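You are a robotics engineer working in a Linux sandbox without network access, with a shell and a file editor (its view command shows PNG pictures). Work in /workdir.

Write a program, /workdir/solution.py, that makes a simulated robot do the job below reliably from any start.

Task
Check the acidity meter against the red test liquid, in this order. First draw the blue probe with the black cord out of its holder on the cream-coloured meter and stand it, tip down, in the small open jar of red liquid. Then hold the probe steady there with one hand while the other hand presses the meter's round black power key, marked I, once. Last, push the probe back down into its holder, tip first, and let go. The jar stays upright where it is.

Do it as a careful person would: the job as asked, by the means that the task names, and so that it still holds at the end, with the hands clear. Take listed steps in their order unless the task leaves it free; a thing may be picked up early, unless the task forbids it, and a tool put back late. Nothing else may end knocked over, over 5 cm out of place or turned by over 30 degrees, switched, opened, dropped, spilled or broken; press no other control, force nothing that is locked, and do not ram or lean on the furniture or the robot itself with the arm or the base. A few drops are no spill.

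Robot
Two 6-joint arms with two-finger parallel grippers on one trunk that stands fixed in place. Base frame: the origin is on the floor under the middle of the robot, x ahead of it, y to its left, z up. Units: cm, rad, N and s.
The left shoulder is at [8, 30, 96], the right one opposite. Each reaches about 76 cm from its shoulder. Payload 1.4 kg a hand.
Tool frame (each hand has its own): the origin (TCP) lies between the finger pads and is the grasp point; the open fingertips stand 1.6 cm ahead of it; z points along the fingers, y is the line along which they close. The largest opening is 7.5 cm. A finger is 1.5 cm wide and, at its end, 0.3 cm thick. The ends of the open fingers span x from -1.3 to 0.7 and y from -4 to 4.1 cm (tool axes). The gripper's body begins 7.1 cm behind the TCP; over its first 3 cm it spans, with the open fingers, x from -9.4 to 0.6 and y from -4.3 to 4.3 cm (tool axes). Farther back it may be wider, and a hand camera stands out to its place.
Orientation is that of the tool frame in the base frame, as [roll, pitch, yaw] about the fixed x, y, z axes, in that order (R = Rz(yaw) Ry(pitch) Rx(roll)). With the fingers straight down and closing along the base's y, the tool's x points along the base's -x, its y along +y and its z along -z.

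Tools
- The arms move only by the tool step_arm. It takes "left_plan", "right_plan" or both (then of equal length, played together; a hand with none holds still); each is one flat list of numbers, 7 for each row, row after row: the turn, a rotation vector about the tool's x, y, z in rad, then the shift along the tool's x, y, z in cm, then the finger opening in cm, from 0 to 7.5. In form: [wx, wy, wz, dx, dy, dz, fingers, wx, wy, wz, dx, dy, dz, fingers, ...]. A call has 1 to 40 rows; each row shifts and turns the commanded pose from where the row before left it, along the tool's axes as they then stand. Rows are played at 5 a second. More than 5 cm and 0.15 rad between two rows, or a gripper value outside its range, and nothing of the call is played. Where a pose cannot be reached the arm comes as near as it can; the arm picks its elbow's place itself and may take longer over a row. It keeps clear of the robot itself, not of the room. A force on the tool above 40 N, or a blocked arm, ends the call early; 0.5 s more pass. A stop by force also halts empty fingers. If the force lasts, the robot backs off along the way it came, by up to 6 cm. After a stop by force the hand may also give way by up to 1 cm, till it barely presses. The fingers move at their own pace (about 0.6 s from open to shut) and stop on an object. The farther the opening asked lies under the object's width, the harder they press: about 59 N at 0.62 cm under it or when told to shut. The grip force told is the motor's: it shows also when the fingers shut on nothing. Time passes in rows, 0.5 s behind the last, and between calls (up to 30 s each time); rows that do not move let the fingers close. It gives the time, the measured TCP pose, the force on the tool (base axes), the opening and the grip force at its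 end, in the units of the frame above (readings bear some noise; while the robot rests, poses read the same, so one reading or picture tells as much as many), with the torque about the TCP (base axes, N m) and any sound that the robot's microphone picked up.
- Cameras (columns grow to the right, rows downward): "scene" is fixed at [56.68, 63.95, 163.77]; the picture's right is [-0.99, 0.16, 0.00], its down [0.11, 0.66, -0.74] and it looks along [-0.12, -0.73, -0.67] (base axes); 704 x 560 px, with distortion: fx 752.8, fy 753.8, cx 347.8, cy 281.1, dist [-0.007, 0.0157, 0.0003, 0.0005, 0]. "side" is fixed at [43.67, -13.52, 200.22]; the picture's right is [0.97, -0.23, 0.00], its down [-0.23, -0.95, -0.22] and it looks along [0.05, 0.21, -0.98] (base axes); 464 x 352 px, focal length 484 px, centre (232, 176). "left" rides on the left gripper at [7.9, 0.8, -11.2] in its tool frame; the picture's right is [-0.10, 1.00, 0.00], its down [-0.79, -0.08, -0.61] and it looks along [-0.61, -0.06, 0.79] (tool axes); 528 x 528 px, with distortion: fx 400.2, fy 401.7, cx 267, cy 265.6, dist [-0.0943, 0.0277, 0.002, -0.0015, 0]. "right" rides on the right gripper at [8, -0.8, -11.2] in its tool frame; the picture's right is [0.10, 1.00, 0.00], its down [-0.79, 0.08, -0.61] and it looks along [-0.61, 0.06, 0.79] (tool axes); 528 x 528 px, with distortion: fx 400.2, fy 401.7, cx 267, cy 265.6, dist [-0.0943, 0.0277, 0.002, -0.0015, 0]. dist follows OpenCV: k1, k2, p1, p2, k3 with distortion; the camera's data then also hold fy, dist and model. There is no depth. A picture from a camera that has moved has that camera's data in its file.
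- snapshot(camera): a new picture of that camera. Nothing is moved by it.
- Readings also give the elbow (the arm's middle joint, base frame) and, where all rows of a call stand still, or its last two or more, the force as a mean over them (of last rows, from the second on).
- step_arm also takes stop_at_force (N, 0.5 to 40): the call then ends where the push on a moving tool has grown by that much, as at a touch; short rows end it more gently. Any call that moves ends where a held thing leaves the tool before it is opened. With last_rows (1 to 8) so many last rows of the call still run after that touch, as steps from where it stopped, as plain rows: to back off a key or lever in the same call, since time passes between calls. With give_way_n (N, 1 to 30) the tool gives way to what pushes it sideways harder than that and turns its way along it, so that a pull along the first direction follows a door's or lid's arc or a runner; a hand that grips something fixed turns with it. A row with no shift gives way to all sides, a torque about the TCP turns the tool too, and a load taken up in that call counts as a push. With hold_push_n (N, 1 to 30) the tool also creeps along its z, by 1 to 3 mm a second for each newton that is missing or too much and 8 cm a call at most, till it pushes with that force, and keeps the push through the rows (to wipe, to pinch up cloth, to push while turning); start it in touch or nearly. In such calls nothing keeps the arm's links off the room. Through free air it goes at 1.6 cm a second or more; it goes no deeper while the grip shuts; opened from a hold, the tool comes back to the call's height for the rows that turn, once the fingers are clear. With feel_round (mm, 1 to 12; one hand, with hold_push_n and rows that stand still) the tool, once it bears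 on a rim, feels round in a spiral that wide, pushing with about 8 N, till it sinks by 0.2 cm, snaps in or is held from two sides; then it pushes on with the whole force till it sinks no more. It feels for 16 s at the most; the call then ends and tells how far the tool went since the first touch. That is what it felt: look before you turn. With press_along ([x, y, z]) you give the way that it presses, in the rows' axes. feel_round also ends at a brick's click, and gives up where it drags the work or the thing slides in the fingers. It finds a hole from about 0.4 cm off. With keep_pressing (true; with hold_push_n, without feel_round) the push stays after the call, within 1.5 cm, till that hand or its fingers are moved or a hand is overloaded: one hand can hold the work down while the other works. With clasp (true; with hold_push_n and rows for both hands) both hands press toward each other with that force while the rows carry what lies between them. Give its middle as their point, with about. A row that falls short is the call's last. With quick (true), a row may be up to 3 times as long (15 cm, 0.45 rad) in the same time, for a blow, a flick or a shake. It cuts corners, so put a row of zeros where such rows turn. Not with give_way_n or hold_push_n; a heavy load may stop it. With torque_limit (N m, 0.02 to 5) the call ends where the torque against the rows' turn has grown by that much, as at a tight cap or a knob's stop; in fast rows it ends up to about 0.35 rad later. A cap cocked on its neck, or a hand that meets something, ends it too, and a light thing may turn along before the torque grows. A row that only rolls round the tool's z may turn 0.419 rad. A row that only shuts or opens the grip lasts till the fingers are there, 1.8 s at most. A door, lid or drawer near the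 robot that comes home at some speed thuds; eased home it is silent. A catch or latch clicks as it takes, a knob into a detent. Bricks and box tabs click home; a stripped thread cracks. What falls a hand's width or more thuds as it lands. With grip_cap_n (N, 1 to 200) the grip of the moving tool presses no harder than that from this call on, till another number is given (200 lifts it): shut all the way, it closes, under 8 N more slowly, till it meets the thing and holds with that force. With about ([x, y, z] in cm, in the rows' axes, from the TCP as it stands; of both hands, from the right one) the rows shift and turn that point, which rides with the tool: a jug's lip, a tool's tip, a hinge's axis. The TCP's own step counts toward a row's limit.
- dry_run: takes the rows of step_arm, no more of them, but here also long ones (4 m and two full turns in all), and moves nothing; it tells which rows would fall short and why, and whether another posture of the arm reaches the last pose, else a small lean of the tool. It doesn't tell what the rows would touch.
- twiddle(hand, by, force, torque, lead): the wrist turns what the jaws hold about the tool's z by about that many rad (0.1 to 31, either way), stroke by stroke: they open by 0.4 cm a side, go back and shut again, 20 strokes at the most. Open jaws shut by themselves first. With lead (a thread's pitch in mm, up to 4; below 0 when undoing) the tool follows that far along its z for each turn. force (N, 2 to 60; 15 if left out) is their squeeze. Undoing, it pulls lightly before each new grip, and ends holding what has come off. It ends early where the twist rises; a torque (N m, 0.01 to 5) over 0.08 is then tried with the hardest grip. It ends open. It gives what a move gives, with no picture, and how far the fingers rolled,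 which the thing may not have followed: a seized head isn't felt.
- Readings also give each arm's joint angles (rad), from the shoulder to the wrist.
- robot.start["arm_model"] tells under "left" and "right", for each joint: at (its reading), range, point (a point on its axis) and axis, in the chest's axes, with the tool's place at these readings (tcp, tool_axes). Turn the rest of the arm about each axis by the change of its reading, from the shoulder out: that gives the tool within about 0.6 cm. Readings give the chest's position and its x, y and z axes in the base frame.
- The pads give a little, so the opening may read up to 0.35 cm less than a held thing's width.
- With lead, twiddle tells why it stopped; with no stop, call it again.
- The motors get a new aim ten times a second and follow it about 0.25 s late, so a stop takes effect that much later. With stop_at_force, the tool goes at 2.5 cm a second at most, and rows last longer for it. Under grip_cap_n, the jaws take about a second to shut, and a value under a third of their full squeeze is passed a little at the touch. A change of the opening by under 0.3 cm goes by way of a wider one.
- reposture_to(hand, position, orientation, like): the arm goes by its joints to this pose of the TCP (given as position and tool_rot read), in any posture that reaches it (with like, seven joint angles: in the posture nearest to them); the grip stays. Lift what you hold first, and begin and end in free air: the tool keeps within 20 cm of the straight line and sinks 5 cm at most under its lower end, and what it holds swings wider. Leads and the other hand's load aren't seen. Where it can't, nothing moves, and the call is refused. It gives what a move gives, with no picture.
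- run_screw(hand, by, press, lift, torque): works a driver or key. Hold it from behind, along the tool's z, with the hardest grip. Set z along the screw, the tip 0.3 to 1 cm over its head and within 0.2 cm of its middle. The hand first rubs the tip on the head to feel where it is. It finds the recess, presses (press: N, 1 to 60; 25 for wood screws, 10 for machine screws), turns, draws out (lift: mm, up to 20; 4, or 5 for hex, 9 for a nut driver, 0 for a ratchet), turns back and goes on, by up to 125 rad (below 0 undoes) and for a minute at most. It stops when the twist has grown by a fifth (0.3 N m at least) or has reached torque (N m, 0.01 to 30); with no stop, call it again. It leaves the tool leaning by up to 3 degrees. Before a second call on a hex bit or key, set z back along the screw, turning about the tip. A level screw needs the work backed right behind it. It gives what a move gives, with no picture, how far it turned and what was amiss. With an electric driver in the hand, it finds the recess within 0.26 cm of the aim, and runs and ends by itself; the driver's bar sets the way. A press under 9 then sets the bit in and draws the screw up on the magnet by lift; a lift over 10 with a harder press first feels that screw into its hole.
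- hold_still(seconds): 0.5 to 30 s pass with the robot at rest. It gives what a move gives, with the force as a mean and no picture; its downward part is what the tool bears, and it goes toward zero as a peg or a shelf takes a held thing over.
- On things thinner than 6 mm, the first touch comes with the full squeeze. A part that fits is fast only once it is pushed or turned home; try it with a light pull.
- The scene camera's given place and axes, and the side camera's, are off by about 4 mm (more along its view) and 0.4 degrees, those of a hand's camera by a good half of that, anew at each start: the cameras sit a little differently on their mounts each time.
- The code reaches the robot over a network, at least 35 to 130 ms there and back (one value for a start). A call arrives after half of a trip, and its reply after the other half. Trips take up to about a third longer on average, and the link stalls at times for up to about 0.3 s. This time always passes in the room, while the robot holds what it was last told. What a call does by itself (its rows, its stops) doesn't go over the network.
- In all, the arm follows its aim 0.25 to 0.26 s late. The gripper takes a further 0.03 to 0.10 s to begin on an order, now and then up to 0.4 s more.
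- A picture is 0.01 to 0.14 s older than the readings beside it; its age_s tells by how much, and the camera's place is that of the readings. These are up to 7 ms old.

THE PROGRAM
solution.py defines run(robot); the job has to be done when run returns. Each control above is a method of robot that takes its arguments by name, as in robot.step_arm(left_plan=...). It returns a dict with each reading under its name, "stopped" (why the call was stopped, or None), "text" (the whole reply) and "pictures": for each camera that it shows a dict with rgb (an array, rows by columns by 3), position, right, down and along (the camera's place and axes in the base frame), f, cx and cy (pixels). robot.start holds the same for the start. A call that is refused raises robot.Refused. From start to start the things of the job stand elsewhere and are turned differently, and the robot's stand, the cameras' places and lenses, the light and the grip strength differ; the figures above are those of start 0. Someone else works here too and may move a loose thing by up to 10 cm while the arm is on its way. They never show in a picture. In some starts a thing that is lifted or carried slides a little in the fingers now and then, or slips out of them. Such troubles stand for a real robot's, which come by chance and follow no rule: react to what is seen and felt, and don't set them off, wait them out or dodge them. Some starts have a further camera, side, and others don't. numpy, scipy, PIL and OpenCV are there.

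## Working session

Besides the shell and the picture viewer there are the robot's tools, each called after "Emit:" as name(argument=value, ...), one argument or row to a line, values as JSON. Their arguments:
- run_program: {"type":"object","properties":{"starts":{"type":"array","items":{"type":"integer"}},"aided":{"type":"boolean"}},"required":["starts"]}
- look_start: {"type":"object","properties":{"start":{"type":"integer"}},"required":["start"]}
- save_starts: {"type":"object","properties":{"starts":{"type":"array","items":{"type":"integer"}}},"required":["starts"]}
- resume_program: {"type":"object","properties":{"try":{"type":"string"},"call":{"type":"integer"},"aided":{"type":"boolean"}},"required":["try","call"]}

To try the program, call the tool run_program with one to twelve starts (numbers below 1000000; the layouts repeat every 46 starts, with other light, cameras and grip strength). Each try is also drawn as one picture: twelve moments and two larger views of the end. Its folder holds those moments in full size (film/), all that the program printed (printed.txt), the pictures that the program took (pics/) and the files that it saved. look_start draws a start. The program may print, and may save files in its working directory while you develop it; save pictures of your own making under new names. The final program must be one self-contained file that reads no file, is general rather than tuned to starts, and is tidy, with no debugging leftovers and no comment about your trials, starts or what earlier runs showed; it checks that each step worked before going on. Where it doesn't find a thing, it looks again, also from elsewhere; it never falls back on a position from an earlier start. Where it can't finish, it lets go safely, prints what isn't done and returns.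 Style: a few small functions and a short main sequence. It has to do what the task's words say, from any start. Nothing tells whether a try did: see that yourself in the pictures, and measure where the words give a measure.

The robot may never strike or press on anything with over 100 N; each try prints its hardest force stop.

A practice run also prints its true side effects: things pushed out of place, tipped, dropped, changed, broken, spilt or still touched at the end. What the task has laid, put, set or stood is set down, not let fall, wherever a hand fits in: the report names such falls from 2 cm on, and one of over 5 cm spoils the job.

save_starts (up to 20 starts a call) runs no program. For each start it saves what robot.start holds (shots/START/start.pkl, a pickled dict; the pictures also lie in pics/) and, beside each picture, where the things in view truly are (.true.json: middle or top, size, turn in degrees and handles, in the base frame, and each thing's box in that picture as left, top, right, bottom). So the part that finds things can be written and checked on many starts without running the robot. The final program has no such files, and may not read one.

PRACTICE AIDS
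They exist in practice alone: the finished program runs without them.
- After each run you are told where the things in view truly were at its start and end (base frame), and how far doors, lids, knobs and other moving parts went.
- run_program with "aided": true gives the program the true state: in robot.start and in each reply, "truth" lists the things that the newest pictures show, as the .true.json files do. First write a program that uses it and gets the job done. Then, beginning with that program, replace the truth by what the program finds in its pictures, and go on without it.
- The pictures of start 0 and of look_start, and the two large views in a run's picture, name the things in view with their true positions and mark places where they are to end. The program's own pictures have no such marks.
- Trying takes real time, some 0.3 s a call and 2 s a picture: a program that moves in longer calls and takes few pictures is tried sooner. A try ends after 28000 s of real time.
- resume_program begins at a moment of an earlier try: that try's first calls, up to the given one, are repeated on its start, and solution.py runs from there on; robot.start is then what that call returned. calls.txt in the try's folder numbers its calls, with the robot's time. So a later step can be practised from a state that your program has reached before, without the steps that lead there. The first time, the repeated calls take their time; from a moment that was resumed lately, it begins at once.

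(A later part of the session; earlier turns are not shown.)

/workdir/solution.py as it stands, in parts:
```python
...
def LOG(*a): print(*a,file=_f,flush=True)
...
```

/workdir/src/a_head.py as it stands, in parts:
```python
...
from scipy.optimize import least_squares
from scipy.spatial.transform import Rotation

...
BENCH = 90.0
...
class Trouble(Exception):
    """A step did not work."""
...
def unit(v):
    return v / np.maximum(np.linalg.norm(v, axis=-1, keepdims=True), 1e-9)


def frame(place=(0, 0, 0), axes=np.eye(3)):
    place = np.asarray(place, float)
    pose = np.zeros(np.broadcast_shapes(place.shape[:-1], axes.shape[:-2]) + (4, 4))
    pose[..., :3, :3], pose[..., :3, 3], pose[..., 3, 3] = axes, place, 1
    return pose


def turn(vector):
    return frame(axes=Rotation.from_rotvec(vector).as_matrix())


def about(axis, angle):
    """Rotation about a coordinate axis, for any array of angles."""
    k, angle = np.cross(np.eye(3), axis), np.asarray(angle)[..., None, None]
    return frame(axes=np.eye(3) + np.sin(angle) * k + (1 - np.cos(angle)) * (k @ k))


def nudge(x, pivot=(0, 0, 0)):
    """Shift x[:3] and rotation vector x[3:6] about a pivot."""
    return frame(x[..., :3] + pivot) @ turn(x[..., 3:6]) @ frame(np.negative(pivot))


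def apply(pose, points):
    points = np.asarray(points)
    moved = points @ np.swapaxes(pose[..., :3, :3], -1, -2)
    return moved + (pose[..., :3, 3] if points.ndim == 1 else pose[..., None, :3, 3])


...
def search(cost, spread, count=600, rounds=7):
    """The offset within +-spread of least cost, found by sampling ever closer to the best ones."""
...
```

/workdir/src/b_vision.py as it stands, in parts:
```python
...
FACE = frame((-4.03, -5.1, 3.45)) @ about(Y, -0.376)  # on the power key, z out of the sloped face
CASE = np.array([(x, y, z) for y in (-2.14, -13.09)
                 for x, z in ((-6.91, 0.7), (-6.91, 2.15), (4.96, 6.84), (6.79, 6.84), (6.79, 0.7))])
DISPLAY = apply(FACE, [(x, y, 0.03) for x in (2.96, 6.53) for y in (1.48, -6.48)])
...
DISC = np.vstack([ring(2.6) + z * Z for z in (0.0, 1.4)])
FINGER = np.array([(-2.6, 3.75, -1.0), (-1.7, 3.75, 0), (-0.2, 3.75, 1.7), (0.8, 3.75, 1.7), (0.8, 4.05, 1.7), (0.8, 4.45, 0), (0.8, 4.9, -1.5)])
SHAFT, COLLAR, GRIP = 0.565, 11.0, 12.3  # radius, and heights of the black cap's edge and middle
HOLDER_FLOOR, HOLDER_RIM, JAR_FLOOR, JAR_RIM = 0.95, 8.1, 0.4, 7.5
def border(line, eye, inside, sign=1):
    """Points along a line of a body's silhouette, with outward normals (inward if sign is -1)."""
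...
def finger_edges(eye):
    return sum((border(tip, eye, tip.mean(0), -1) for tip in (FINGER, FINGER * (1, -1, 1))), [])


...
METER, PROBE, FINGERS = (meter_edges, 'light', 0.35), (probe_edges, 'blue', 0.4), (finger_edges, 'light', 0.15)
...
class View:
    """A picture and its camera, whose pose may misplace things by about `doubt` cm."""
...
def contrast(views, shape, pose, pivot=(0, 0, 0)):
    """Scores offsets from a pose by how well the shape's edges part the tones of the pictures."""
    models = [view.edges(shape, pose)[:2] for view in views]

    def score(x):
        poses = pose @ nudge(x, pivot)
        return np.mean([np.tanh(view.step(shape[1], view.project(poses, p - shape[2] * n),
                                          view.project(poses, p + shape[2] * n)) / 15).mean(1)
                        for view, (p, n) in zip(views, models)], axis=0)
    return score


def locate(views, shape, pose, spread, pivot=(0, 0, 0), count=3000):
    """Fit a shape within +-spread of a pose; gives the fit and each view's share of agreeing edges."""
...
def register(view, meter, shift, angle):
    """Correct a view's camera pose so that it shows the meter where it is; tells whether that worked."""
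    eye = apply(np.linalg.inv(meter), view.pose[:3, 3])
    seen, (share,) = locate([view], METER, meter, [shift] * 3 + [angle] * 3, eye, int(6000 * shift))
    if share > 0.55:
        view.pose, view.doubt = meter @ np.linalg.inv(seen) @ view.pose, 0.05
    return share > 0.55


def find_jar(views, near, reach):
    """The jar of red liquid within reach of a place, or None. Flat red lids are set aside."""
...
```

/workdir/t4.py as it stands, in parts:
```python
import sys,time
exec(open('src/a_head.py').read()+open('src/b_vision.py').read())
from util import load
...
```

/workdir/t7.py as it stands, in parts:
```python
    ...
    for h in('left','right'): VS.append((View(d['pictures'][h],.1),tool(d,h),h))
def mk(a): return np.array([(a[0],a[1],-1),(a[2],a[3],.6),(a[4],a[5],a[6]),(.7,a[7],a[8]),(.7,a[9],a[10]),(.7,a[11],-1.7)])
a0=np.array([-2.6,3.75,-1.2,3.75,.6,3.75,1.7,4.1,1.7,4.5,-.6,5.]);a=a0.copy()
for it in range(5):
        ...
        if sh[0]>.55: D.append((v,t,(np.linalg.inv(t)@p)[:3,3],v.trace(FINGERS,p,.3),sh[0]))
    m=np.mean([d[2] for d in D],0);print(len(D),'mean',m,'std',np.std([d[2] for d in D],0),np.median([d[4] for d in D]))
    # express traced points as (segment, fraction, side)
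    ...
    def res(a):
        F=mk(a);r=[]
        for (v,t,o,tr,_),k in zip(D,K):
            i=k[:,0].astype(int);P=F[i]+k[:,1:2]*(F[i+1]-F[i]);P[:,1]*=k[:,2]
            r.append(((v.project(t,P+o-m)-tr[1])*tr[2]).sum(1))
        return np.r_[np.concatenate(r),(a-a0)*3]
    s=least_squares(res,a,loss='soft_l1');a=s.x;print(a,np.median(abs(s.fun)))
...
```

View /workdir/m.png

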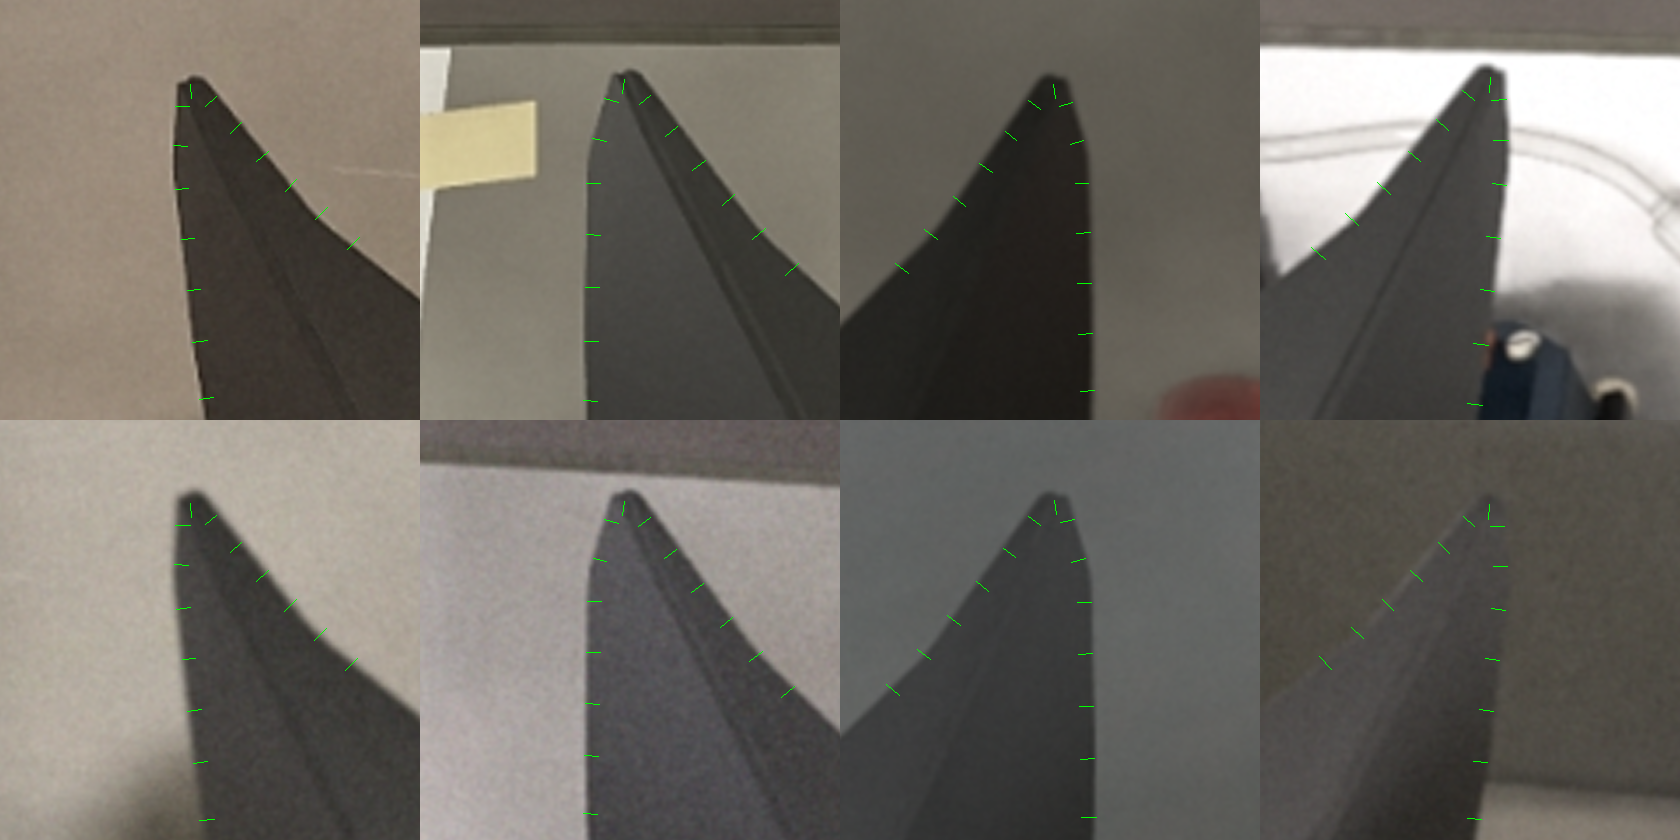

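```bash
cd /workdir; python - <<'E'
s=open('t7.py').read()
s=s.replace("def mk(a): return np.array([(a[0],a[1],-1),(a[2],a[3],.6),(a[4],a[5],a[6]),(.7,a[7],a[8]),(.7,a[9],a[10]),(.7,a[11],-1.7)])","def mk(a): return np.array([(-3.2,a[0],-1.7),(-1.25,a[1],.6),(-.2,a[2],1.7),(.75,a[3],1.7),(.75,a[4],-.9),(.75,a[5],-2)])")
s=s.replace("a0=np.array([-2.6,3.75,-1.2,3.75,.6,3.75,1.7,4.1,1.7,4.5,-.6,5.])","a0=np.array([3.75,3.75,3.75,4.0,4.45,4.9])")
s=s.replace("(a-a0)*3]","(a-a0)*10]").replace("m=np.mean([d[2] for d in D],0);","m=np.mean([d[2] for d in D],0);")
open('t7.py','w').write(s)
E
python t7.py
```

```text
109 mean [-0.13 -0.03 -0.13] std [0.2  0.15 0.24] 0.78125
[3.83 3.72 3.78 3.89 4.31 4.65] 0.8816266868543655
117 mean [-0.01 -0.04 -0.  ] std [0.2  0.15 0.26] 0.875
[3.82 3.72 3.79 3.88 4.31 4.64] 0.9908816728211269
116 mean [-0.   -0.04 -0.02] std [0.2  0.15 0.25] 0.859375
[3.82 3.72 3.79 3.88 4.31 4.64] 0.9842297609136317
117 mean [-0.   -0.04 -0.02] std [0.2  0.15 0.25] 0.84375
[3.82 3.71 3.79 3.88 4.31 4.63] 1.0404999706326636
116 mean [ 0.   -0.04 -0.02] std [0.2  0.15 0.25] 0.84375
[3.82 3.71 3.79 3.88 4.31 4.64] 1.0546077419055675
[[-3.2, 3.82, -1.7], [-1.25, 3.71, 0.6], [-0.2, 3.79, 1.7], [0.75, 3.88, 1.7], [0.75, 4.31, -0.9], [0.75, 4.64, -2.0]]
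```

View /workdir/m.png

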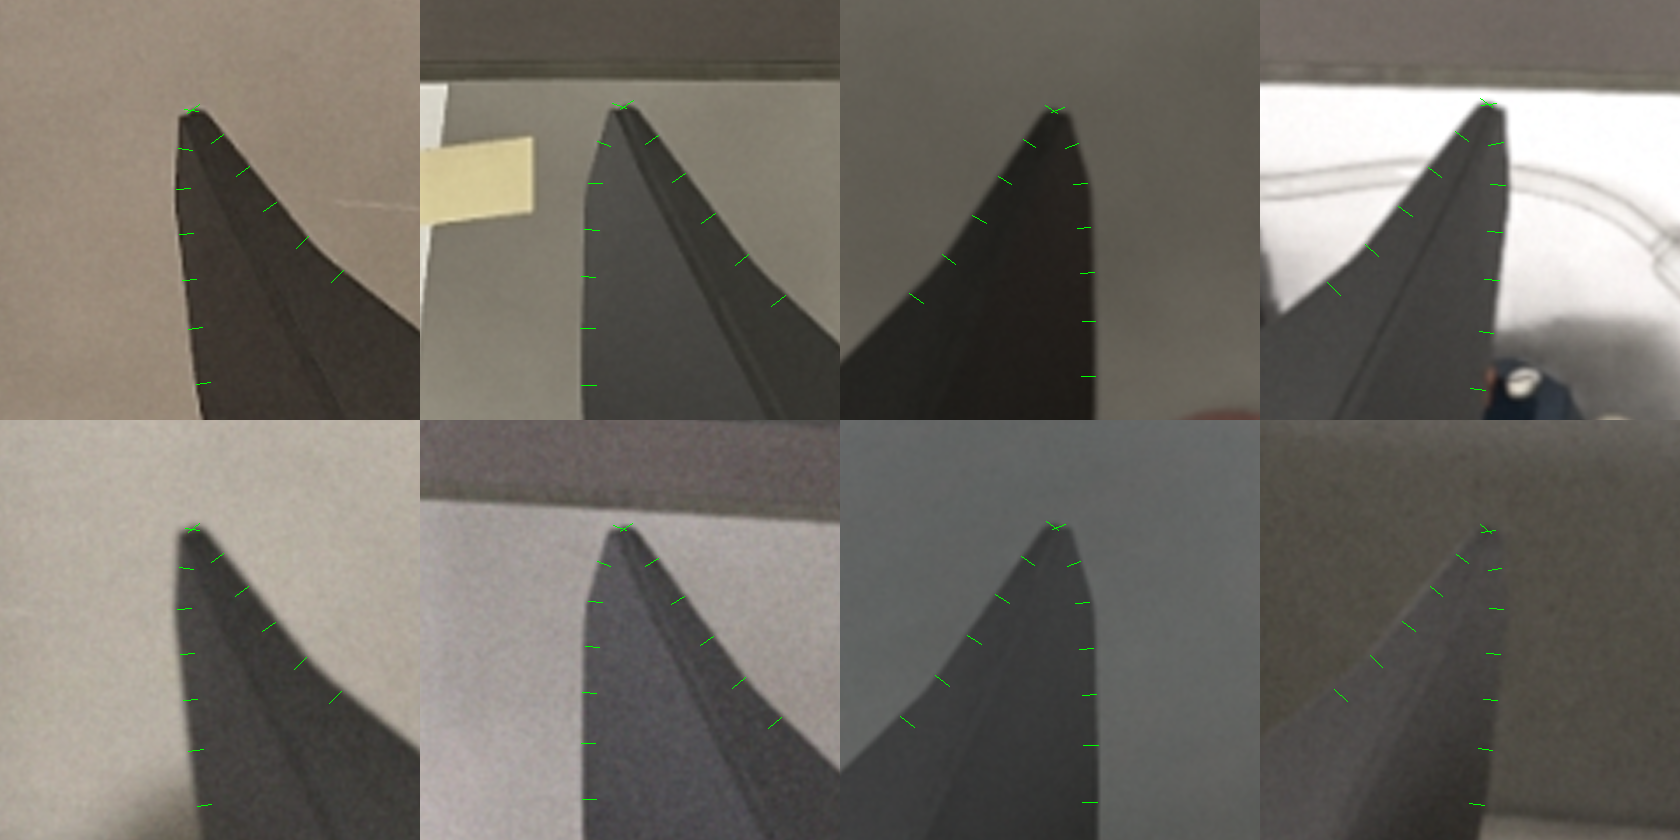

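```bash
cd /workdir
python - <<'E'
s=open('src/b_vision.py').read()
i=s.index('FINGER = np');j=s.index('SHAFT, COLLAR')
s=s[:i]+'''FINGER = np.array([[(-3.2, 3.82, -1.7), (-1.25, 3.71, 0.6), (-0.2, 3.79, 1.7)],
                   [(0.75, 3.88, 1.7), (0.75, 4.31, -0.9), (0.75, 4.64, -2.0)]])  # edges of an open finger
'''+s[j:]
s=s.replace("    return sum((border(tip, eye, tip.mean(0), -1) for tip in (FINGER, FINGER * (1, -1, 1))), [])","    return sum((border(line, eye, finger.mean((0, 1)), -1)\n                for finger in (FINGER, FINGER * (1, -1, 1)) for line in finger), [])")
s=s.replace("share > 0.55","share > 0.5")
open('src/b_vision.py','w').write(s)
E
cat > src/c_arm.py <<'E'

# ---------------------------------------------------------------- one arm

LOWEST = np.array([-2.5, -1.53, 0.34, -1.53, -1.53, -2.05])
HIGHEST = np.array([2.5, 2.05, 3.05, 1.53, 1.53, 2.05])
FRICTION = np.radians([0.15, 0.55, 0.45, 0.4, 0.22, 0.15])  # by this the joints trail their command
UPPER, FORE, CRANK = 26.4, np.hypot(6, 24.5), np.arctan2(6, 24.5)
WIDE, AJAR = 7.5, 4.5

# Balls (x, y, z, radius) that stand for a finger, the hand's body and the forearm.
FINGER_BALLS = np.array([(0.2, 0.2, 1, 0.8), (-0.7, 0.3, -0.7, 1.5), (-1.6, 0.5, -3, 2.3),
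                         (-1.8, 0.3, -5.8, 2.6), (-6.5, 0.3, -5.8, 2.9)])
HAND_BALLS = np.array([(x, y, -7.5, 2.8) for x in (-2, -7) for y in (-2, 2)]
                      + [(-4.4, 0, z, 3.4) for z in (-11.5, -15, -18)] + [(-10.5, 0, -16.6, 4)]
                      + [(x, 0, -11.8, 1.3) for x in (1, 3.2, 5.3)])
FOREARM_BALLS = np.array([(0, 0, 0, 5), (-6, 0, 6, 4), (-6, 0, 12, 3.5), (-6, 0, 18, 3.5), (-6, 0, 24.5, 4.5)])
PROBE_BALLS = np.array([(0, 0, z, 0.6) for z in (0.6, 3, 6, 9)] + [(0, 0, z, 1.3) for z in (11.5, 14, 17)])


def pitched(pitch):
    """A hand that points along x and down by pitch, its camera below it."""
    return about(Y, np.pi / 2 + pitch)


def place_balls(pose, balls):
    centres = apply(pose, balls[:, :3])
    return np.concatenate([centres, np.broadcast_to(balls[:, 3:], centres.shape[:-1] + (1,))], -1)


class Arm:
    """Kinematics, calibration and motion of one arm. Joint angles are as the motors read them."""

    def __init__(self, robot, name, side):
        self.robot, self.name, self.side = robot, name, side
        self.base = np.array([6, 30 * side, 96.0])
        self.bias, self.sightings = np.zeros(9), []  # errors of the six joints and of the base
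        self.opening, self.held = WIDE, None  # held: the probe's pose in the tool frame
        self.read(robot.start)
        self.sent, self.aim = self.reading, self.q
        self.mount = np.linalg.inv(self.reading) @ View(robot.start['pictures'][name], 0).pose
        self.home = self.joints(frame((24, 40 * side, 115)) @ about(Z, 0.3 * side) @ pitched(1.0))[0]

    def read(self, reply):
        axes = Rotation.from_euler('xyz', reply[self.name + '_tool_rot']).as_matrix()
        self.reading, self.gap = frame(reply[self.name + '_position'], axes), reply[self.name + '_opening']
        self.q = self.joints(self.reading, np.zeros(9))[0]

    def links(self, q=None, bias=None):
        """Poses of the forearm and the tool."""
        bias = self.bias if bias is None else bias
        a = np.moveaxis((self.q if q is None else q) + bias[:6], -1, 0)
        forearm = (frame(self.base + bias[6:]) @ about(Z, a[0]) @ frame(2 * X) @ about(Y, a[1])
                   @ frame(UPPER * Z) @ about(Y, a[2]))
        return forearm, (forearm @ frame((-6, 0, 24.5)) @ about(Y, a[3]) @ frame(7.4 * Z)
                         @ about(X, a[4]) @ about(Z, a[5]) @ frame((4.4, 0, 16.63)))

    def tool(self, q=None, bias=None):
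        return self.links(q, bias)[1]

    def joints(self, tool, bias=None):
        """Joint angles for tool poses, and the reach to spare in cm (negative where out of reach)."""
        bias = self.bias if bias is None else bias
        x, y, z = np.moveaxis(apply(tool, (-4.4, 0, -16.63)) - self.base - bias[6:], -1, 0)
        swing = np.arctan2(y, x)
        m = about(Z, -swing) @ tool
        slope = (np.arctan2(m[..., 0, 2], m[..., 2, 2]) + 1.5) % (2 * np.pi) - 1.5
        r, z = np.hypot(x, y) - 2 - 7.4 * np.sin(slope), z - 7.4 * np.cos(slope)
        bend = np.arccos(np.clip((r * r + z * z - UPPER ** 2 - FORE ** 2) / (2 * UPPER * FORE), -1, 1))
        bend = np.maximum(bend, LOWEST[2] + bias[2] - CRANK)
        lift = np.arctan2(r, z) - np.arctan2(FORE * np.sin(bend), UPPER + FORE * np.cos(bend))
        q = np.stack([swing, lift, bend + CRANK, slope - lift - bend - CRANK, -np.arcsin(m[..., 1, 2].clip(-1, 1)),
                      np.arctan2(m[..., 1, 0], m[..., 1, 1])], -1) - bias[:6]
        free = np.minimum(np.delete(q - LOWEST, 2, -1).min(-1), (HIGHEST - q).min(-1))
        return q, np.minimum(UPPER + FORE - 0.1 - np.hypot(r, z), 15 * free)

    def heading(self, place):
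        return np.arctan2(*(place - self.base)[1::-1])

    def balls(self, q=None, laden=False):
        forearm, tool = self.links(q)
        finger = FINGER_BALLS + (0, self.opening / 2 if self.held is None else 0.75, 0, 0)
        hand = [finger, finger * (1, -1, 1, 1), HAND_BALLS]
        if laden and self.held is not None:
            hand.append(place_balls(self.held, PROBE_BALLS[:4]))
        hand.append([(8, 0.8 * self.side, -11.7, 1.75)])
        return np.concatenate([place_balls(forearm, FOREARM_BALLS), place_balls(tool, np.vstack(hand))], -2)

    def calibrate(self, camera, marks):
        """Refit the arm's errors, given where its camera truly is now, as judged by these marks."""
        self.sightings.append((self.q, apply(np.linalg.inv(camera), marks)))
        q, seen = map(np.array, zip(*self.sightings))
        weights = np.r_[np.full(len(q) - 1, 2.0), 5.0][:, None, None]

        def misses(bias):
            errors = weights * (apply(self.tool(q, bias) @ self.mount, seen) - marks)
            return np.r_[errors.ravel(), bias[:6] / 0.04, bias[6:] / (0.8, 0.8, 0.4)]
        self.bias = least_squares(misses, self.bias).x

    def play(self, path, rest=2, **options):
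        """Follow joint angles row by row, each joint commanded ahead by its friction."""
        lag, last, rows = np.clip(self.aim - self.q, -3 * FRICTION, 3 * FRICTION), self.q, []
        for q in path:
            way = np.sign(q - last) * (abs(q - last) > 0.001)
            lag, last = np.where(way, way * np.maximum(way * lag, FRICTION), lag), np.where(way, q, last)
            self.aim = np.clip(q + lag, LOWEST - 0.02, HIGHEST)
            pose = self.tool(self.aim, np.zeros(9))
            step, self.sent = np.linalg.inv(self.sent) @ pose, pose
            rows.append(np.r_[Rotation.from_matrix(step[:3, :3]).as_rotvec(), step[:3, 3], self.opening])
        rows += [np.r_[np.zeros(6), self.opening]] * rest
        for k in range(0, len(rows), 40):
            reply = self.robot.step_arm(**{self.name + '_plan': np.ravel(rows[k:k + 40]).tolist()}, **options)
            self.read(reply)
            if reply['stopped'] or 'out of reach' in reply['text']:
                self.sent, self.aim = self.reading, self.q
                raise Trouble(f"the {self.name} arm was stopped: {reply['stopped'] or 'out of reach'}")
        return reply

    def follow(self, path, pace):
        """Go smoothly from here through joint angles, at about pace cm a row."""
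        path = np.vstack([self.q, path])
        steps = np.diff(path, axis=0)
        moved = np.linalg.norm(np.diff(self.tool(path)[:, :3, 3], axis=0), axis=1)
        way = np.r_[0, np.cumsum(np.maximum(moved, 35 * np.linalg.norm(steps, axis=1)) + 1e-6)]
        times = (1 - np.cos(np.linspace(0, np.pi, int(1.6 * way[-1] / pace) + 3)[1:])) / 2 * way[-1]
        return self.play(np.column_stack([np.interp(times, way, joint) for joint in path.T]))

    def glide(self, goal, pace=1.2):
        """Go straight to a tool pose."""
        here = self.tool()
        step = np.linalg.inv(here) @ goal
        x = np.r_[step[:3, 3], Rotation.from_matrix(step[:3, :3]).as_rotvec()]
        return self.follow(self.joints(here @ nudge(np.outer(np.linspace(0, 1, 9)[1:], x)))[0], pace)

    def settle(self, goal, point=(0, 0, 0), within=0.15):
        """Work off the joints' lag till a point of the tool is at its goal."""
        for _ in range(4):
            if np.linalg.norm(apply(self.tool() - goal, point)) > within:
                self.play([self.joints(goal)[0]])

    def fingers(self, opening):
        self.opening = opening
        self.play([], rest=6, grip_cap_n=35)

E
cat > src/d_job.py <<'E'

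# ---------------------------------------------------------------- the work cell

# Boxes (least and greatest corner, in the meter's frame) that the arms keep out of: the bench, the meter
# and its holder, and room for what stands to the right, to the left and behind.
KEEP_OUT = np.array([[(-41, -150, -50), (90, 150, 0)], [(-1, -1, 0), (1, 1, HOLDER_RIM)],
                     [(-7, -13, 0), (7, -2, 3.3)], [(-2.5, -13, 0), (7, -2, 5.2)], [(1.5, -13, 0), (7, -2, 7)],
                     [(-11, -90, 0), (90, -18.5, 11)], [(-10, -90, 0), (90, -25, 20)],
                     [(-22, -90, 0), (90, -38, 30)], [(-35, -90, 0), (90, -50, 36)],
                     [(-11, 9, 0), (90, 90, 6)], [(-27, 38, 0), (90, 90, 10)], [(9, -90, 0), (90, 90, 25)]])
JAR_BALLS = np.array([(0, 0, z, 2.6) for z in (1.5, 3.7, 5.9)])


class Cell:
    """What is known of the bench, and moves of the arms that keep clear of it."""

    def __init__(self, robot):
        self.robot, self.left, self.right = robot, Arm(robot, 'left', 1), Arm(robot, 'right', -1)
        self.meter = self.jar = self.probe = None  # probe: its pose while no hand holds it
        self.fixed = {name: None for name in ('scene', 'side') if name in robot.start['pictures']}

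    def other(self, arm):
        return self.right if arm is self.left else self.left

    def clearance(self, arm, q, travelling):
        """The gap round each ball of an arm. The probe counts only while the arm travels."""
        balls, near = arm.balls(q, travelling), [self.other(arm).balls(laden=True) + (0, 0, 0, 0.7)]
        if self.jar is not None:
            near.append(place_balls(self.jar, JAR_BALLS))
        if travelling and self.probe is not None:
            near.append(place_balls(self.probe, PROBE_BALLS))
        near, centres = np.vstack(near), balls[..., :3].reshape(-1, 3)
        local, gaps = apply(np.linalg.inv(self.meter), centres), (cdist(centres, near[:, :3]) - near[:, 3]).min(1)
        for low, high in KEEP_OUT:
            gaps = np.minimum(gaps, np.linalg.norm(local - local.clip(low, high), axis=1))
        return gaps.reshape(balls.shape[:-1]) - balls[..., 3]

    def choose(self, arm, poses, spread, wish=lambda x: 0, travelling=False):
        """The offsets x within +-spread whose tool poses(x) are best reached and clear, and their cost."""
        def rate(x):
            q, spare = arm.joints(poses(x))
            gaps = self.clearance(arm, q, travelling)
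            tight = (np.maximum(0, 3.5 - gaps) ** 2).sum(-1) + 8 * np.maximum(0, 1.5 - spare) ** 2
            barred = np.maximum(0, np.maximum(0.4 - gaps.min(-1), -spare)).max(-1)
            return tight.max(-1) + 300 * barred + 2 * ((x / spread) ** 2).sum(-1) + wish(x), barred
        spread = np.array(spread) + 1e-6
        x = search(lambda x: rate(x)[0], spread, 400, 5)
        cost, barred = rate(x[None])
        if barred[0] > 0.2:
            raise Trouble(f'the {arm.name} arm has no room there')
        return poses(x[None])[0], x, cost[0]

    def travel(self, arm, goal):
        """Go to joint angles by a curve that keeps clear of everything."""
        t = np.linspace(0, 1, 21)[1:, None]
        bulges = np.hstack([t * (1 - t) ** 2, t ** 2 * (1 - t)]) * 6.75

        def path(x):
            return np.clip(arm.q + t * (goal - arm.q) + bulges @ x.reshape(-1, 2, 6), LOWEST, HIGHEST)

        def cost(x):
            gaps = self.clearance(arm, path(x), True)
            return (np.maximum(0, 4 - gaps) ** 3).sum((1, 2)) + 60 * (x ** 2).sum(1)
        x = np.zeros((1, 12))
        if cost(x)[0] > 5:
            x = search(cost, np.array([0.3, 0.5, 0.5, 0.5, 0.3, 0.2] * 2), 200, 5)[None]
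        gaps = self.clearance(arm, np.vstack([arm.q, path(x)[0]]), True).min(-1)
        if gaps.min() < min(0.3, gaps[0] - 0.2, gaps[-1] - 0.2):
            raise Trouble(f'the {arm.name} arm finds no free way')
        arm.follow(path(x)[0], 4 if arm.held is None else 2.5)

    def go(self, arm, tool):
        self.travel(arm, arm.joints(tool)[0])

    def rest(self, arm):
        if abs(arm.q - arm.home).max() > 0.1:
            self.travel(arm, arm.home)

    def watch(self, arm, points, aside=0.0):
        """Bring a hand's camera to where it sees the points; `aside` asks for another direction."""
        if arm.opening != WIDE:
            arm.fingers(WIDE)
        middle, far = points.mean(0), self.other(arm).balls()

        def poses(x):
            eye = (frame(middle) @ about(Z, arm.heading(middle) + x[:, 0]) @ about(Y, 0.45 + x[:, 1])
                   @ frame(np.outer(-25 - x[:, 2], X)))
            return (eye @ about(Z, x[:, 3]) @ pitched(0.35 + x[:, 4]) @ frame(-arm.mount[:3, 3]))[:, None]

        def unseen(x):
            tool = poses(x)[:, 0]
            into = np.linalg.inv(tool @ arm.mount)
            rays, own = apply(into, points), arm.balls(arm.joints(tool)[0])[:, :-4]
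            balls = np.concatenate([own, np.broadcast_to(far, (len(x),) + far.shape)], 1)
            centres = apply(into, balls[..., :3])
            along = np.einsum('npi,nbi->npb', unit(rays), centres).clip(0, np.linalg.norm(rays, axis=2)[..., None])
            miss = np.linalg.norm(along[..., None] * unit(rays)[:, :, None] - centres[:, None], axis=3)
            hidden = (balls[:, None, :, 3] + 0.3 - miss).max(2).clip(0, 1)
            outside = ((abs(rays[..., :2]).max(2) / rays[..., 2].clip(1) - 0.56) * 8).clip(0, 3)
            return 40 * (hidden + outside).mean(1) + 15 * (x[:, 0] - aside) ** 2 * bool(aside)
        self.go(arm, self.choose(arm, poses, [1.0, 0.4, 12, 0.4, 0.3], unseen, travelling=True)[0][0])

    def hand_view(self, arm):
        """A picture from a hand. Where it shows the meter, the arm is calibrated by it."""
        reply = self.robot.snapshot(camera=arm.name)
        arm.read(reply)
        view, first = View(reply['pictures'][arm.name], 0.2), not arm.sightings
        view.pose = arm.tool() @ arm.mount
        if first:
            tool, (share,) = locate([view], FINGERS, arm.tool(), [0.8, 0.8, 0.8, 0, 0, 0])
            if share > 0.6:
                arm.mount = np.linalg.inv(tool) @ view.pose
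        if self.meter is not None and register(view, self.meter, *((2.5, 0.11) if first else (0.6, 0.025))):
            arm.calibrate(view.pose, apply(self.meter, CASE))
        return view

    def fixed_views(self):
        views = []
        for name, known in self.fixed.items():
            view = View(self.robot.snapshot(camera=name)['pictures'][name], 0.7)
            if known is not None:
                view.pose, view.doubt = known, 0.12
            elif self.meter is not None and register(view, self.meter, 1.2, 0.016):
                self.fixed[name] = view.pose
            views.append(view)
        return views

    def look(self, *arms):
        """New pictures from the fixed cameras and these hands; the jar's place is kept up to date."""
        views = [self.hand_view(arm) for arm in arms] + self.fixed_views()
        if self.jar is not None:
            jar = find_jar(views, self.jar, 12)
            self.jar_seen, self.jar = jar is not None, self.jar if jar is None else jar
        return views


# ---------------------------------------------------------------- the steps

def find_meter(views):
    fits = []
    for view in views:
        rough = locate([view], PROBE, frame((70, 0, BENCH + HOLDER_FLOOR)), [20, 35, 0, 0, 0, 0], count=20000)[0]
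        fits.append(locate([view], METER, rough @ frame(-HOLDER_FLOOR * Z), [2, 2, 0, 0, 0, 1.0]))
        fits.append(locate([view], METER, frame((70, 0, BENCH)), [20, 35, 0, 0, 0, 0.8], -7 * Y, 40000))
    meter, (share,) = max(fits, key=lambda fit: fit[1][0])
    return meter if share > 0.5 else None


def survey(cell):
    """Find the meter and the jar, and calibrate both arms on the meter."""
    for arm in (cell.left, cell.right):
        rise = max(0, BENCH + 12 - arm.reading[2, 3])
        arm.follow([arm.joints(frame((-0.3 * rise, 0, rise)) @ arm.reading)[0], arm.home], 4)
    cell.meter = find_meter(cell.fixed_views())
    if cell.meter is None:
        raise Trouble('the meter is not to be seen')
    cell.probe = cell.meter @ frame(HOLDER_FLOOR * Z)
    cell.jar = find_jar(cell.fixed_views(), cell.meter @ frame(-22 * X), 32)
    if cell.jar is None:
        raise Trouble('the jar is not to be seen')
    for arm in (cell.left, cell.right):
        for aside in (-0.3, 0.3):
            cell.watch(arm, apply(cell.meter, np.vstack([CASE, DISPLAY])), aside)
            cell.hand_view(arm)
        if not arm.sightings:
            raise Trouble(f'the {arm.name} camera does not find the meter')
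        cell.rest(arm)


def grip(spin, pitch, depth):
    """The tool's pose on the probe's cap, in the probe's frame; depth: the cap's place along the fingers."""
    return about(Z, spin) @ frame(GRIP * Z) @ pitched(pitch) @ frame(np.multiply.outer(-depth, Z))


def holder_path(cell, arm, spin, lean, depths):
    """Probe poses at depths in the holder. It leans towards the arm by a share of the holder's play."""
    inside = np.maximum(depths, 0) / 2
    tilt = abs(lean[:, None]) * np.minimum(0.16, 0.22 / (inside + 0.01))
    return (frame(cell.meter[:3, 3] + np.outer(HOLDER_RIM - inside, Z)) @ about(Z, arm.heading(cell.meter[:3, 3]))
            @ about(Y, -tilt) @ about(Z, spin[:, None]) @ frame(np.outer(inside - depths, Z)))


DEPTHS = np.array([-1.0, 0.3, 1.8, 3.5, 5.3, HOLDER_RIM - HOLDER_FLOOR])


def choose_carrier(cell):
    """The hand that takes the probe out and back, and its grip. The left is best: the key is on the right."""
    options = []
    for arm, handicap in ((cell.left, 0), (cell.right, 14)):
        def poses(x):
            return holder_path(cell, arm, x[:, 0], x[:, 1], DEPTHS) @ grip(0, 0.2 + x[:, 2], 0.3 + x[:, 3])[:, None]
        try:
            _, x, cost = cell.choose(arm, poses, [0.6, 1, 0.45, 0.6])
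            options.append((cost + handicap, arm, (0.2 + x[2], 0.3 + x[3])))
        except Trouble:
            pass
    if not options:
        raise Trouble('the holder is out of reach')
    return min(options, key=lambda option: option[0])[1:]


def see_probe(views, guess, spread, pivot):
    """The probe's pose, from at least two pictures."""
    pose, shares = locate(views, PROBE, guess, spread, pivot * Z, 6000)
    if np.sort(shares)[-2] < 0.15 or shares.max() < 0.25:
        raise Trouble('the probe is not to be seen')
    return pose


def see_held(cell, arm):
    """Measure how the probe lies in the hand."""
    views = cell.look(arm, cell.other(arm))
    if arm.gap < 0.7:
        raise Trouble('the probe is not in the hand')
    pose = see_probe(views, arm.tool() @ arm.held, [1.2, 0.8, 2.5, 0.15, 0.35, 0], GRIP)
    arm.held = np.linalg.inv(arm.tool()) @ pose
    return pose


def take(cell, arm, style):
    """Grasp the standing probe by its cap."""
    def plan():
        axis = cell.probe[:3, 2]
        probe = frame(cell.probe[:3, 3]) @ turn(unit(np.cross(Z, axis)) * np.arccos(axis[2].clip(-1, 1)))

        def poses(x):
            held = grip(arm.heading(probe[:3, 3]) + x[:, 0], *style)
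            return (probe @ held)[:, None] @ frame(np.outer([-6, -3, 0], Z))
        return cell.choose(arm, poses, [1.0])[0]
    arm.fingers(AJAR)
    cell.go(arm, plan()[0])
    views = cell.look(arm, cell.other(arm))
    views[0].doubt = 0.03
    cell.probe = see_probe(views, cell.probe, [1, 1, 0.6, 0.1, 0.1, 0], 4)
    _, near, on = plan()
    for pose in (near, on):
        arm.glide(pose)
        arm.settle(pose)
    arm.fingers(0)
    if not 1.0 < arm.gap < 1.8:
        raise Trouble('the fingers missed the probe')
    arm.held, cell.probe = np.linalg.inv(grip(0, *style)), None


def let_go(cell, arm):
    cell.probe, arm.held = arm.tool() @ arm.held, None
    arm.fingers(AJAR)
    arm.glide(arm.tool() @ frame(-8 * Z))


def draw(cell, arm):
    """Draw the probe up out of its holder."""
    forward = (arm.tool() @ arm.held)[:3, 0]
    spin = np.arctan2(forward[1], forward[0]) - arm.heading(cell.meter[:3, 3])
    path = cell.choose(arm, lambda x: holder_path(cell, arm, spin + x[:, 0], x[:, 1], DEPTHS[::-1])
                       @ np.linalg.inv(arm.held), [0, 1])[0]
    arm.follow(arm.joints(path[1:])[0], 1.0)
    arm.settle(path[-1], within=0.4)
    if see_held(cell, arm)[2, 3] < BENCH + HOLDER_RIM + 0.2:
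        raise Trouble('the probe has not come out of its holder')


def jar_path(cell, arm, heights):
    """Tool poses that hold the probe in the jar's middle, its tip at these heights."""
    def poses(x):
        stand = (frame(cell.jar[:3, 3] + 3.5 * Z) @ about(Z, arm.heading(cell.jar[:3, 3]) + x[:, 0])
                 @ about(Y, x[:, 1]) @ frame(-3.5 * Z) @ np.linalg.inv(arm.held))
        return frame(np.outer(heights, Z)) @ stand[:, None]
    return cell.choose(arm, poses, [1.0, 0.18])[0]


def mast(place, top):
    """Points up a column, for a camera to keep in sight."""
    return place + np.array([(x, y, z) for z in np.linspace(0, top, 4) for x, y in ((1, 1), (-1, -1))])


def stand_in_jar(cell, arm):
    """Carry the probe over the jar and lower it to the jar's floor."""
    helper, heights = cell.other(arm), (JAR_RIM + 2, 5, JAR_FLOOR - 0.3)
    for _ in range(5):
        place = cell.jar[:3, 3]
        if np.linalg.norm((arm.tool() @ arm.held)[:2, 3] - place[:2]) > 3:
            cell.rest(helper)
        over = jar_path(cell, arm, heights)[0]
        cell.go(arm, over)
        arm.settle(over, arm.held[:3, 3], 0.3)
        cell.watch(helper, mast(place, 15))
        tip = see_held(cell, arm)[:3, 3]
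        if cell.jar_seen and np.linalg.norm((tip - cell.jar[:3, 3])[:2]) < 1.5:
            break
    else:
        raise Trouble('the probe does not come over the jar')
    over, halfway, down = jar_path(cell, arm, heights)
    arm.settle(over, arm.held[:3, 3], 0.25)
    arm.glide(halfway)
    arm.glide(down, 0.8)
    check_in_jar(cell, see_held(cell, arm))


def check_in_jar(cell, probe):
    tip = probe[:3, 3] - cell.jar[:3, 3]
    if np.hypot(*tip[:2]) > 2 or tip[2] > 1.6:
        raise Trouble('the probe does not stand in the jar')


def change_hands(cell, giver, taker, style):
    """Leave the probe standing in the jar and take it with the other hand."""
    let_go(cell, giver)
    cell.watch(giver, mast(cell.jar[:3, 3], 13), 0.3 * -giver.side)
    cell.probe = see_probe(cell.look(giver, taker), cell.jar @ frame(JAR_FLOOR * Z), [1, 1, 0.4, 0.45, 0.45, 0], 3.5)
    check_in_jar(cell, cell.probe)
    take(cell, taker, style)
    over, down = jar_path(cell, taker, (JAR_FLOOR + 0.5, JAR_FLOOR - 0.2))
    taker.glide(over, 0.7)


def press_key(cell, arm):
    key = cell.meter @ FACE
    cell.watch(arm, apply(cell.meter, np.vstack([CASE, DISPLAY])))
    before = cell.hand_view(arm)
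    arm.fingers(0)
    corners = np.array([(x, y, 1.7) for x in (-0.2, 0.75) for y in (-0.2, 0.2)])

    def poses(x, heights=(5, 2)):
        hand = about(Z, arm.heading(key[:3, 3]) + x[:, 0]) @ pitched(0.75 + x[:, 1]) @ about(Z, x[:, 2])
        ends = apply(hand, corners)
        lowest = np.exp(-ends @ key[:3, 2] / 0.1)[..., None]
        touch = frame(key[:3, 3] - (ends * lowest).sum(1) / lowest.sum(1)) @ hand
        return frame(np.outer(heights, key[:3, 2])) @ touch[:, None]
    (far, near), x, _ = cell.choose(arm, lambda x: poses(x, (5, 2, 0.9)), [0.9, 0.45, 0.9])[0][:2], None, None
    cell.go(arm, far)
    cell.hand_view(arm)
    arm.glide(near)
    arm.settle(near, 1.7 * Z, 0.1)
    for h in (1, 0.5, 0, -0.4, -0.8, -1.2, -1.6, -2, -2.4):
        reply = arm.play([arm.joints(frame((h - 2) * key[:3, 2]) @ near)[0]])
        LOG('press', h, apply(np.linalg.inv(key) @ arm.tool(), (0.75, 0, 1.7)), reply['right_contact_force'], [l for l in reply['text'].split('\n') if not l.startswith(('left', 'right', 'chest', 'time'))])
        if h in (0, -2.4):
            cell.look(arm)
    arm.glide(far)
    cell.watch(arm, apply(cell.meter, np.vstack([CASE, DISPLAY])))
    cell.look(arm)


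def lift_from_jar(cell, arm):
    tip = (arm.tool() @ arm.held)[:3, 3]
    arm.glide(frame((BENCH + JAR_RIM + 2.5 - tip[2]) * Z) @ arm.tool())


def put_back(cell, arm):
    """Carry the probe to its holder and push it down in."""
    helper, holder = cell.other(arm), cell.meter[:3, 3]

    def plan():
        return cell.choose(arm, lambda x: holder_path(cell, arm, x[:, 0], x[:, 1], DEPTHS)
                           @ np.linalg.inv(arm.held), [0.5, 1])[0]
    cell.rest(helper)
    over = plan()[0]
    cell.go(arm, frame(0.5 * Z) @ over)
    cell.watch(helper, np.vstack([apply(cell.meter, CASE), mast(holder + 8 * Z, 8)]))
    for _ in range(3):
        see_held(cell, arm)
        path = plan()
        arm.glide(path[0])
        arm.settle(path[0], arm.held[:3, 3], 0.1)
        see_held(cell, arm)
        break
    path = plan()
    for pose in path[:3]:
        arm.glide(pose, 0.5)
        LOG('insert', apply(arm.tool(), arm.held[:3, 3]) - holder)
    arm.follow(arm.joints(path[3:])[0], 0.8)
    arm.glide(frame(-0.4 * Z) @ path[-1])
    see_held(cell, arm)
    let_go(cell, arm)
    cell.rest(arm)
    cell.rest(helper)


def run(robot):
    cell = Cell(robot)
    survey(cell)
    carrier, style = choose_carrier(cell)
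    cell.watch(cell.other(carrier), np.vstack([apply(cell.meter, CASE), mast(cell.meter[:3, 3] + 8 * Z, 8)]), 0.4 * -carrier.side * -1)
    take(cell, carrier, style)
    draw(cell, carrier)
    stand_in_jar(cell, carrier)
    if carrier is cell.right:
        change_hands(cell, cell.right, cell.left, (0.2, 0.3))
    press_key(cell, cell.right)
    if carrier is cell.right:
        cell.watch(cell.right, mast(cell.jar[:3, 3], 13))
        change_hands(cell, cell.left, cell.right, style)
    lift_from_jar(cell, carrier)
    put_back(cell, carrier)
E
sed -i 's/^from scipy.spatial.transform import Rotation/from scipy.spatial.distance import cdist\nfrom scipy.spatial.transform import Rotation/' src/a_head.py
python - <<'E'
s=open('src/a_head.py').read()
s=s.replace('''    points = np.asarray(points)
    moved''','''    points = np.asarray(points, float)
    moved''')
open('src/a_head.py','w').write(s)
E
```

```text
(no output)
```

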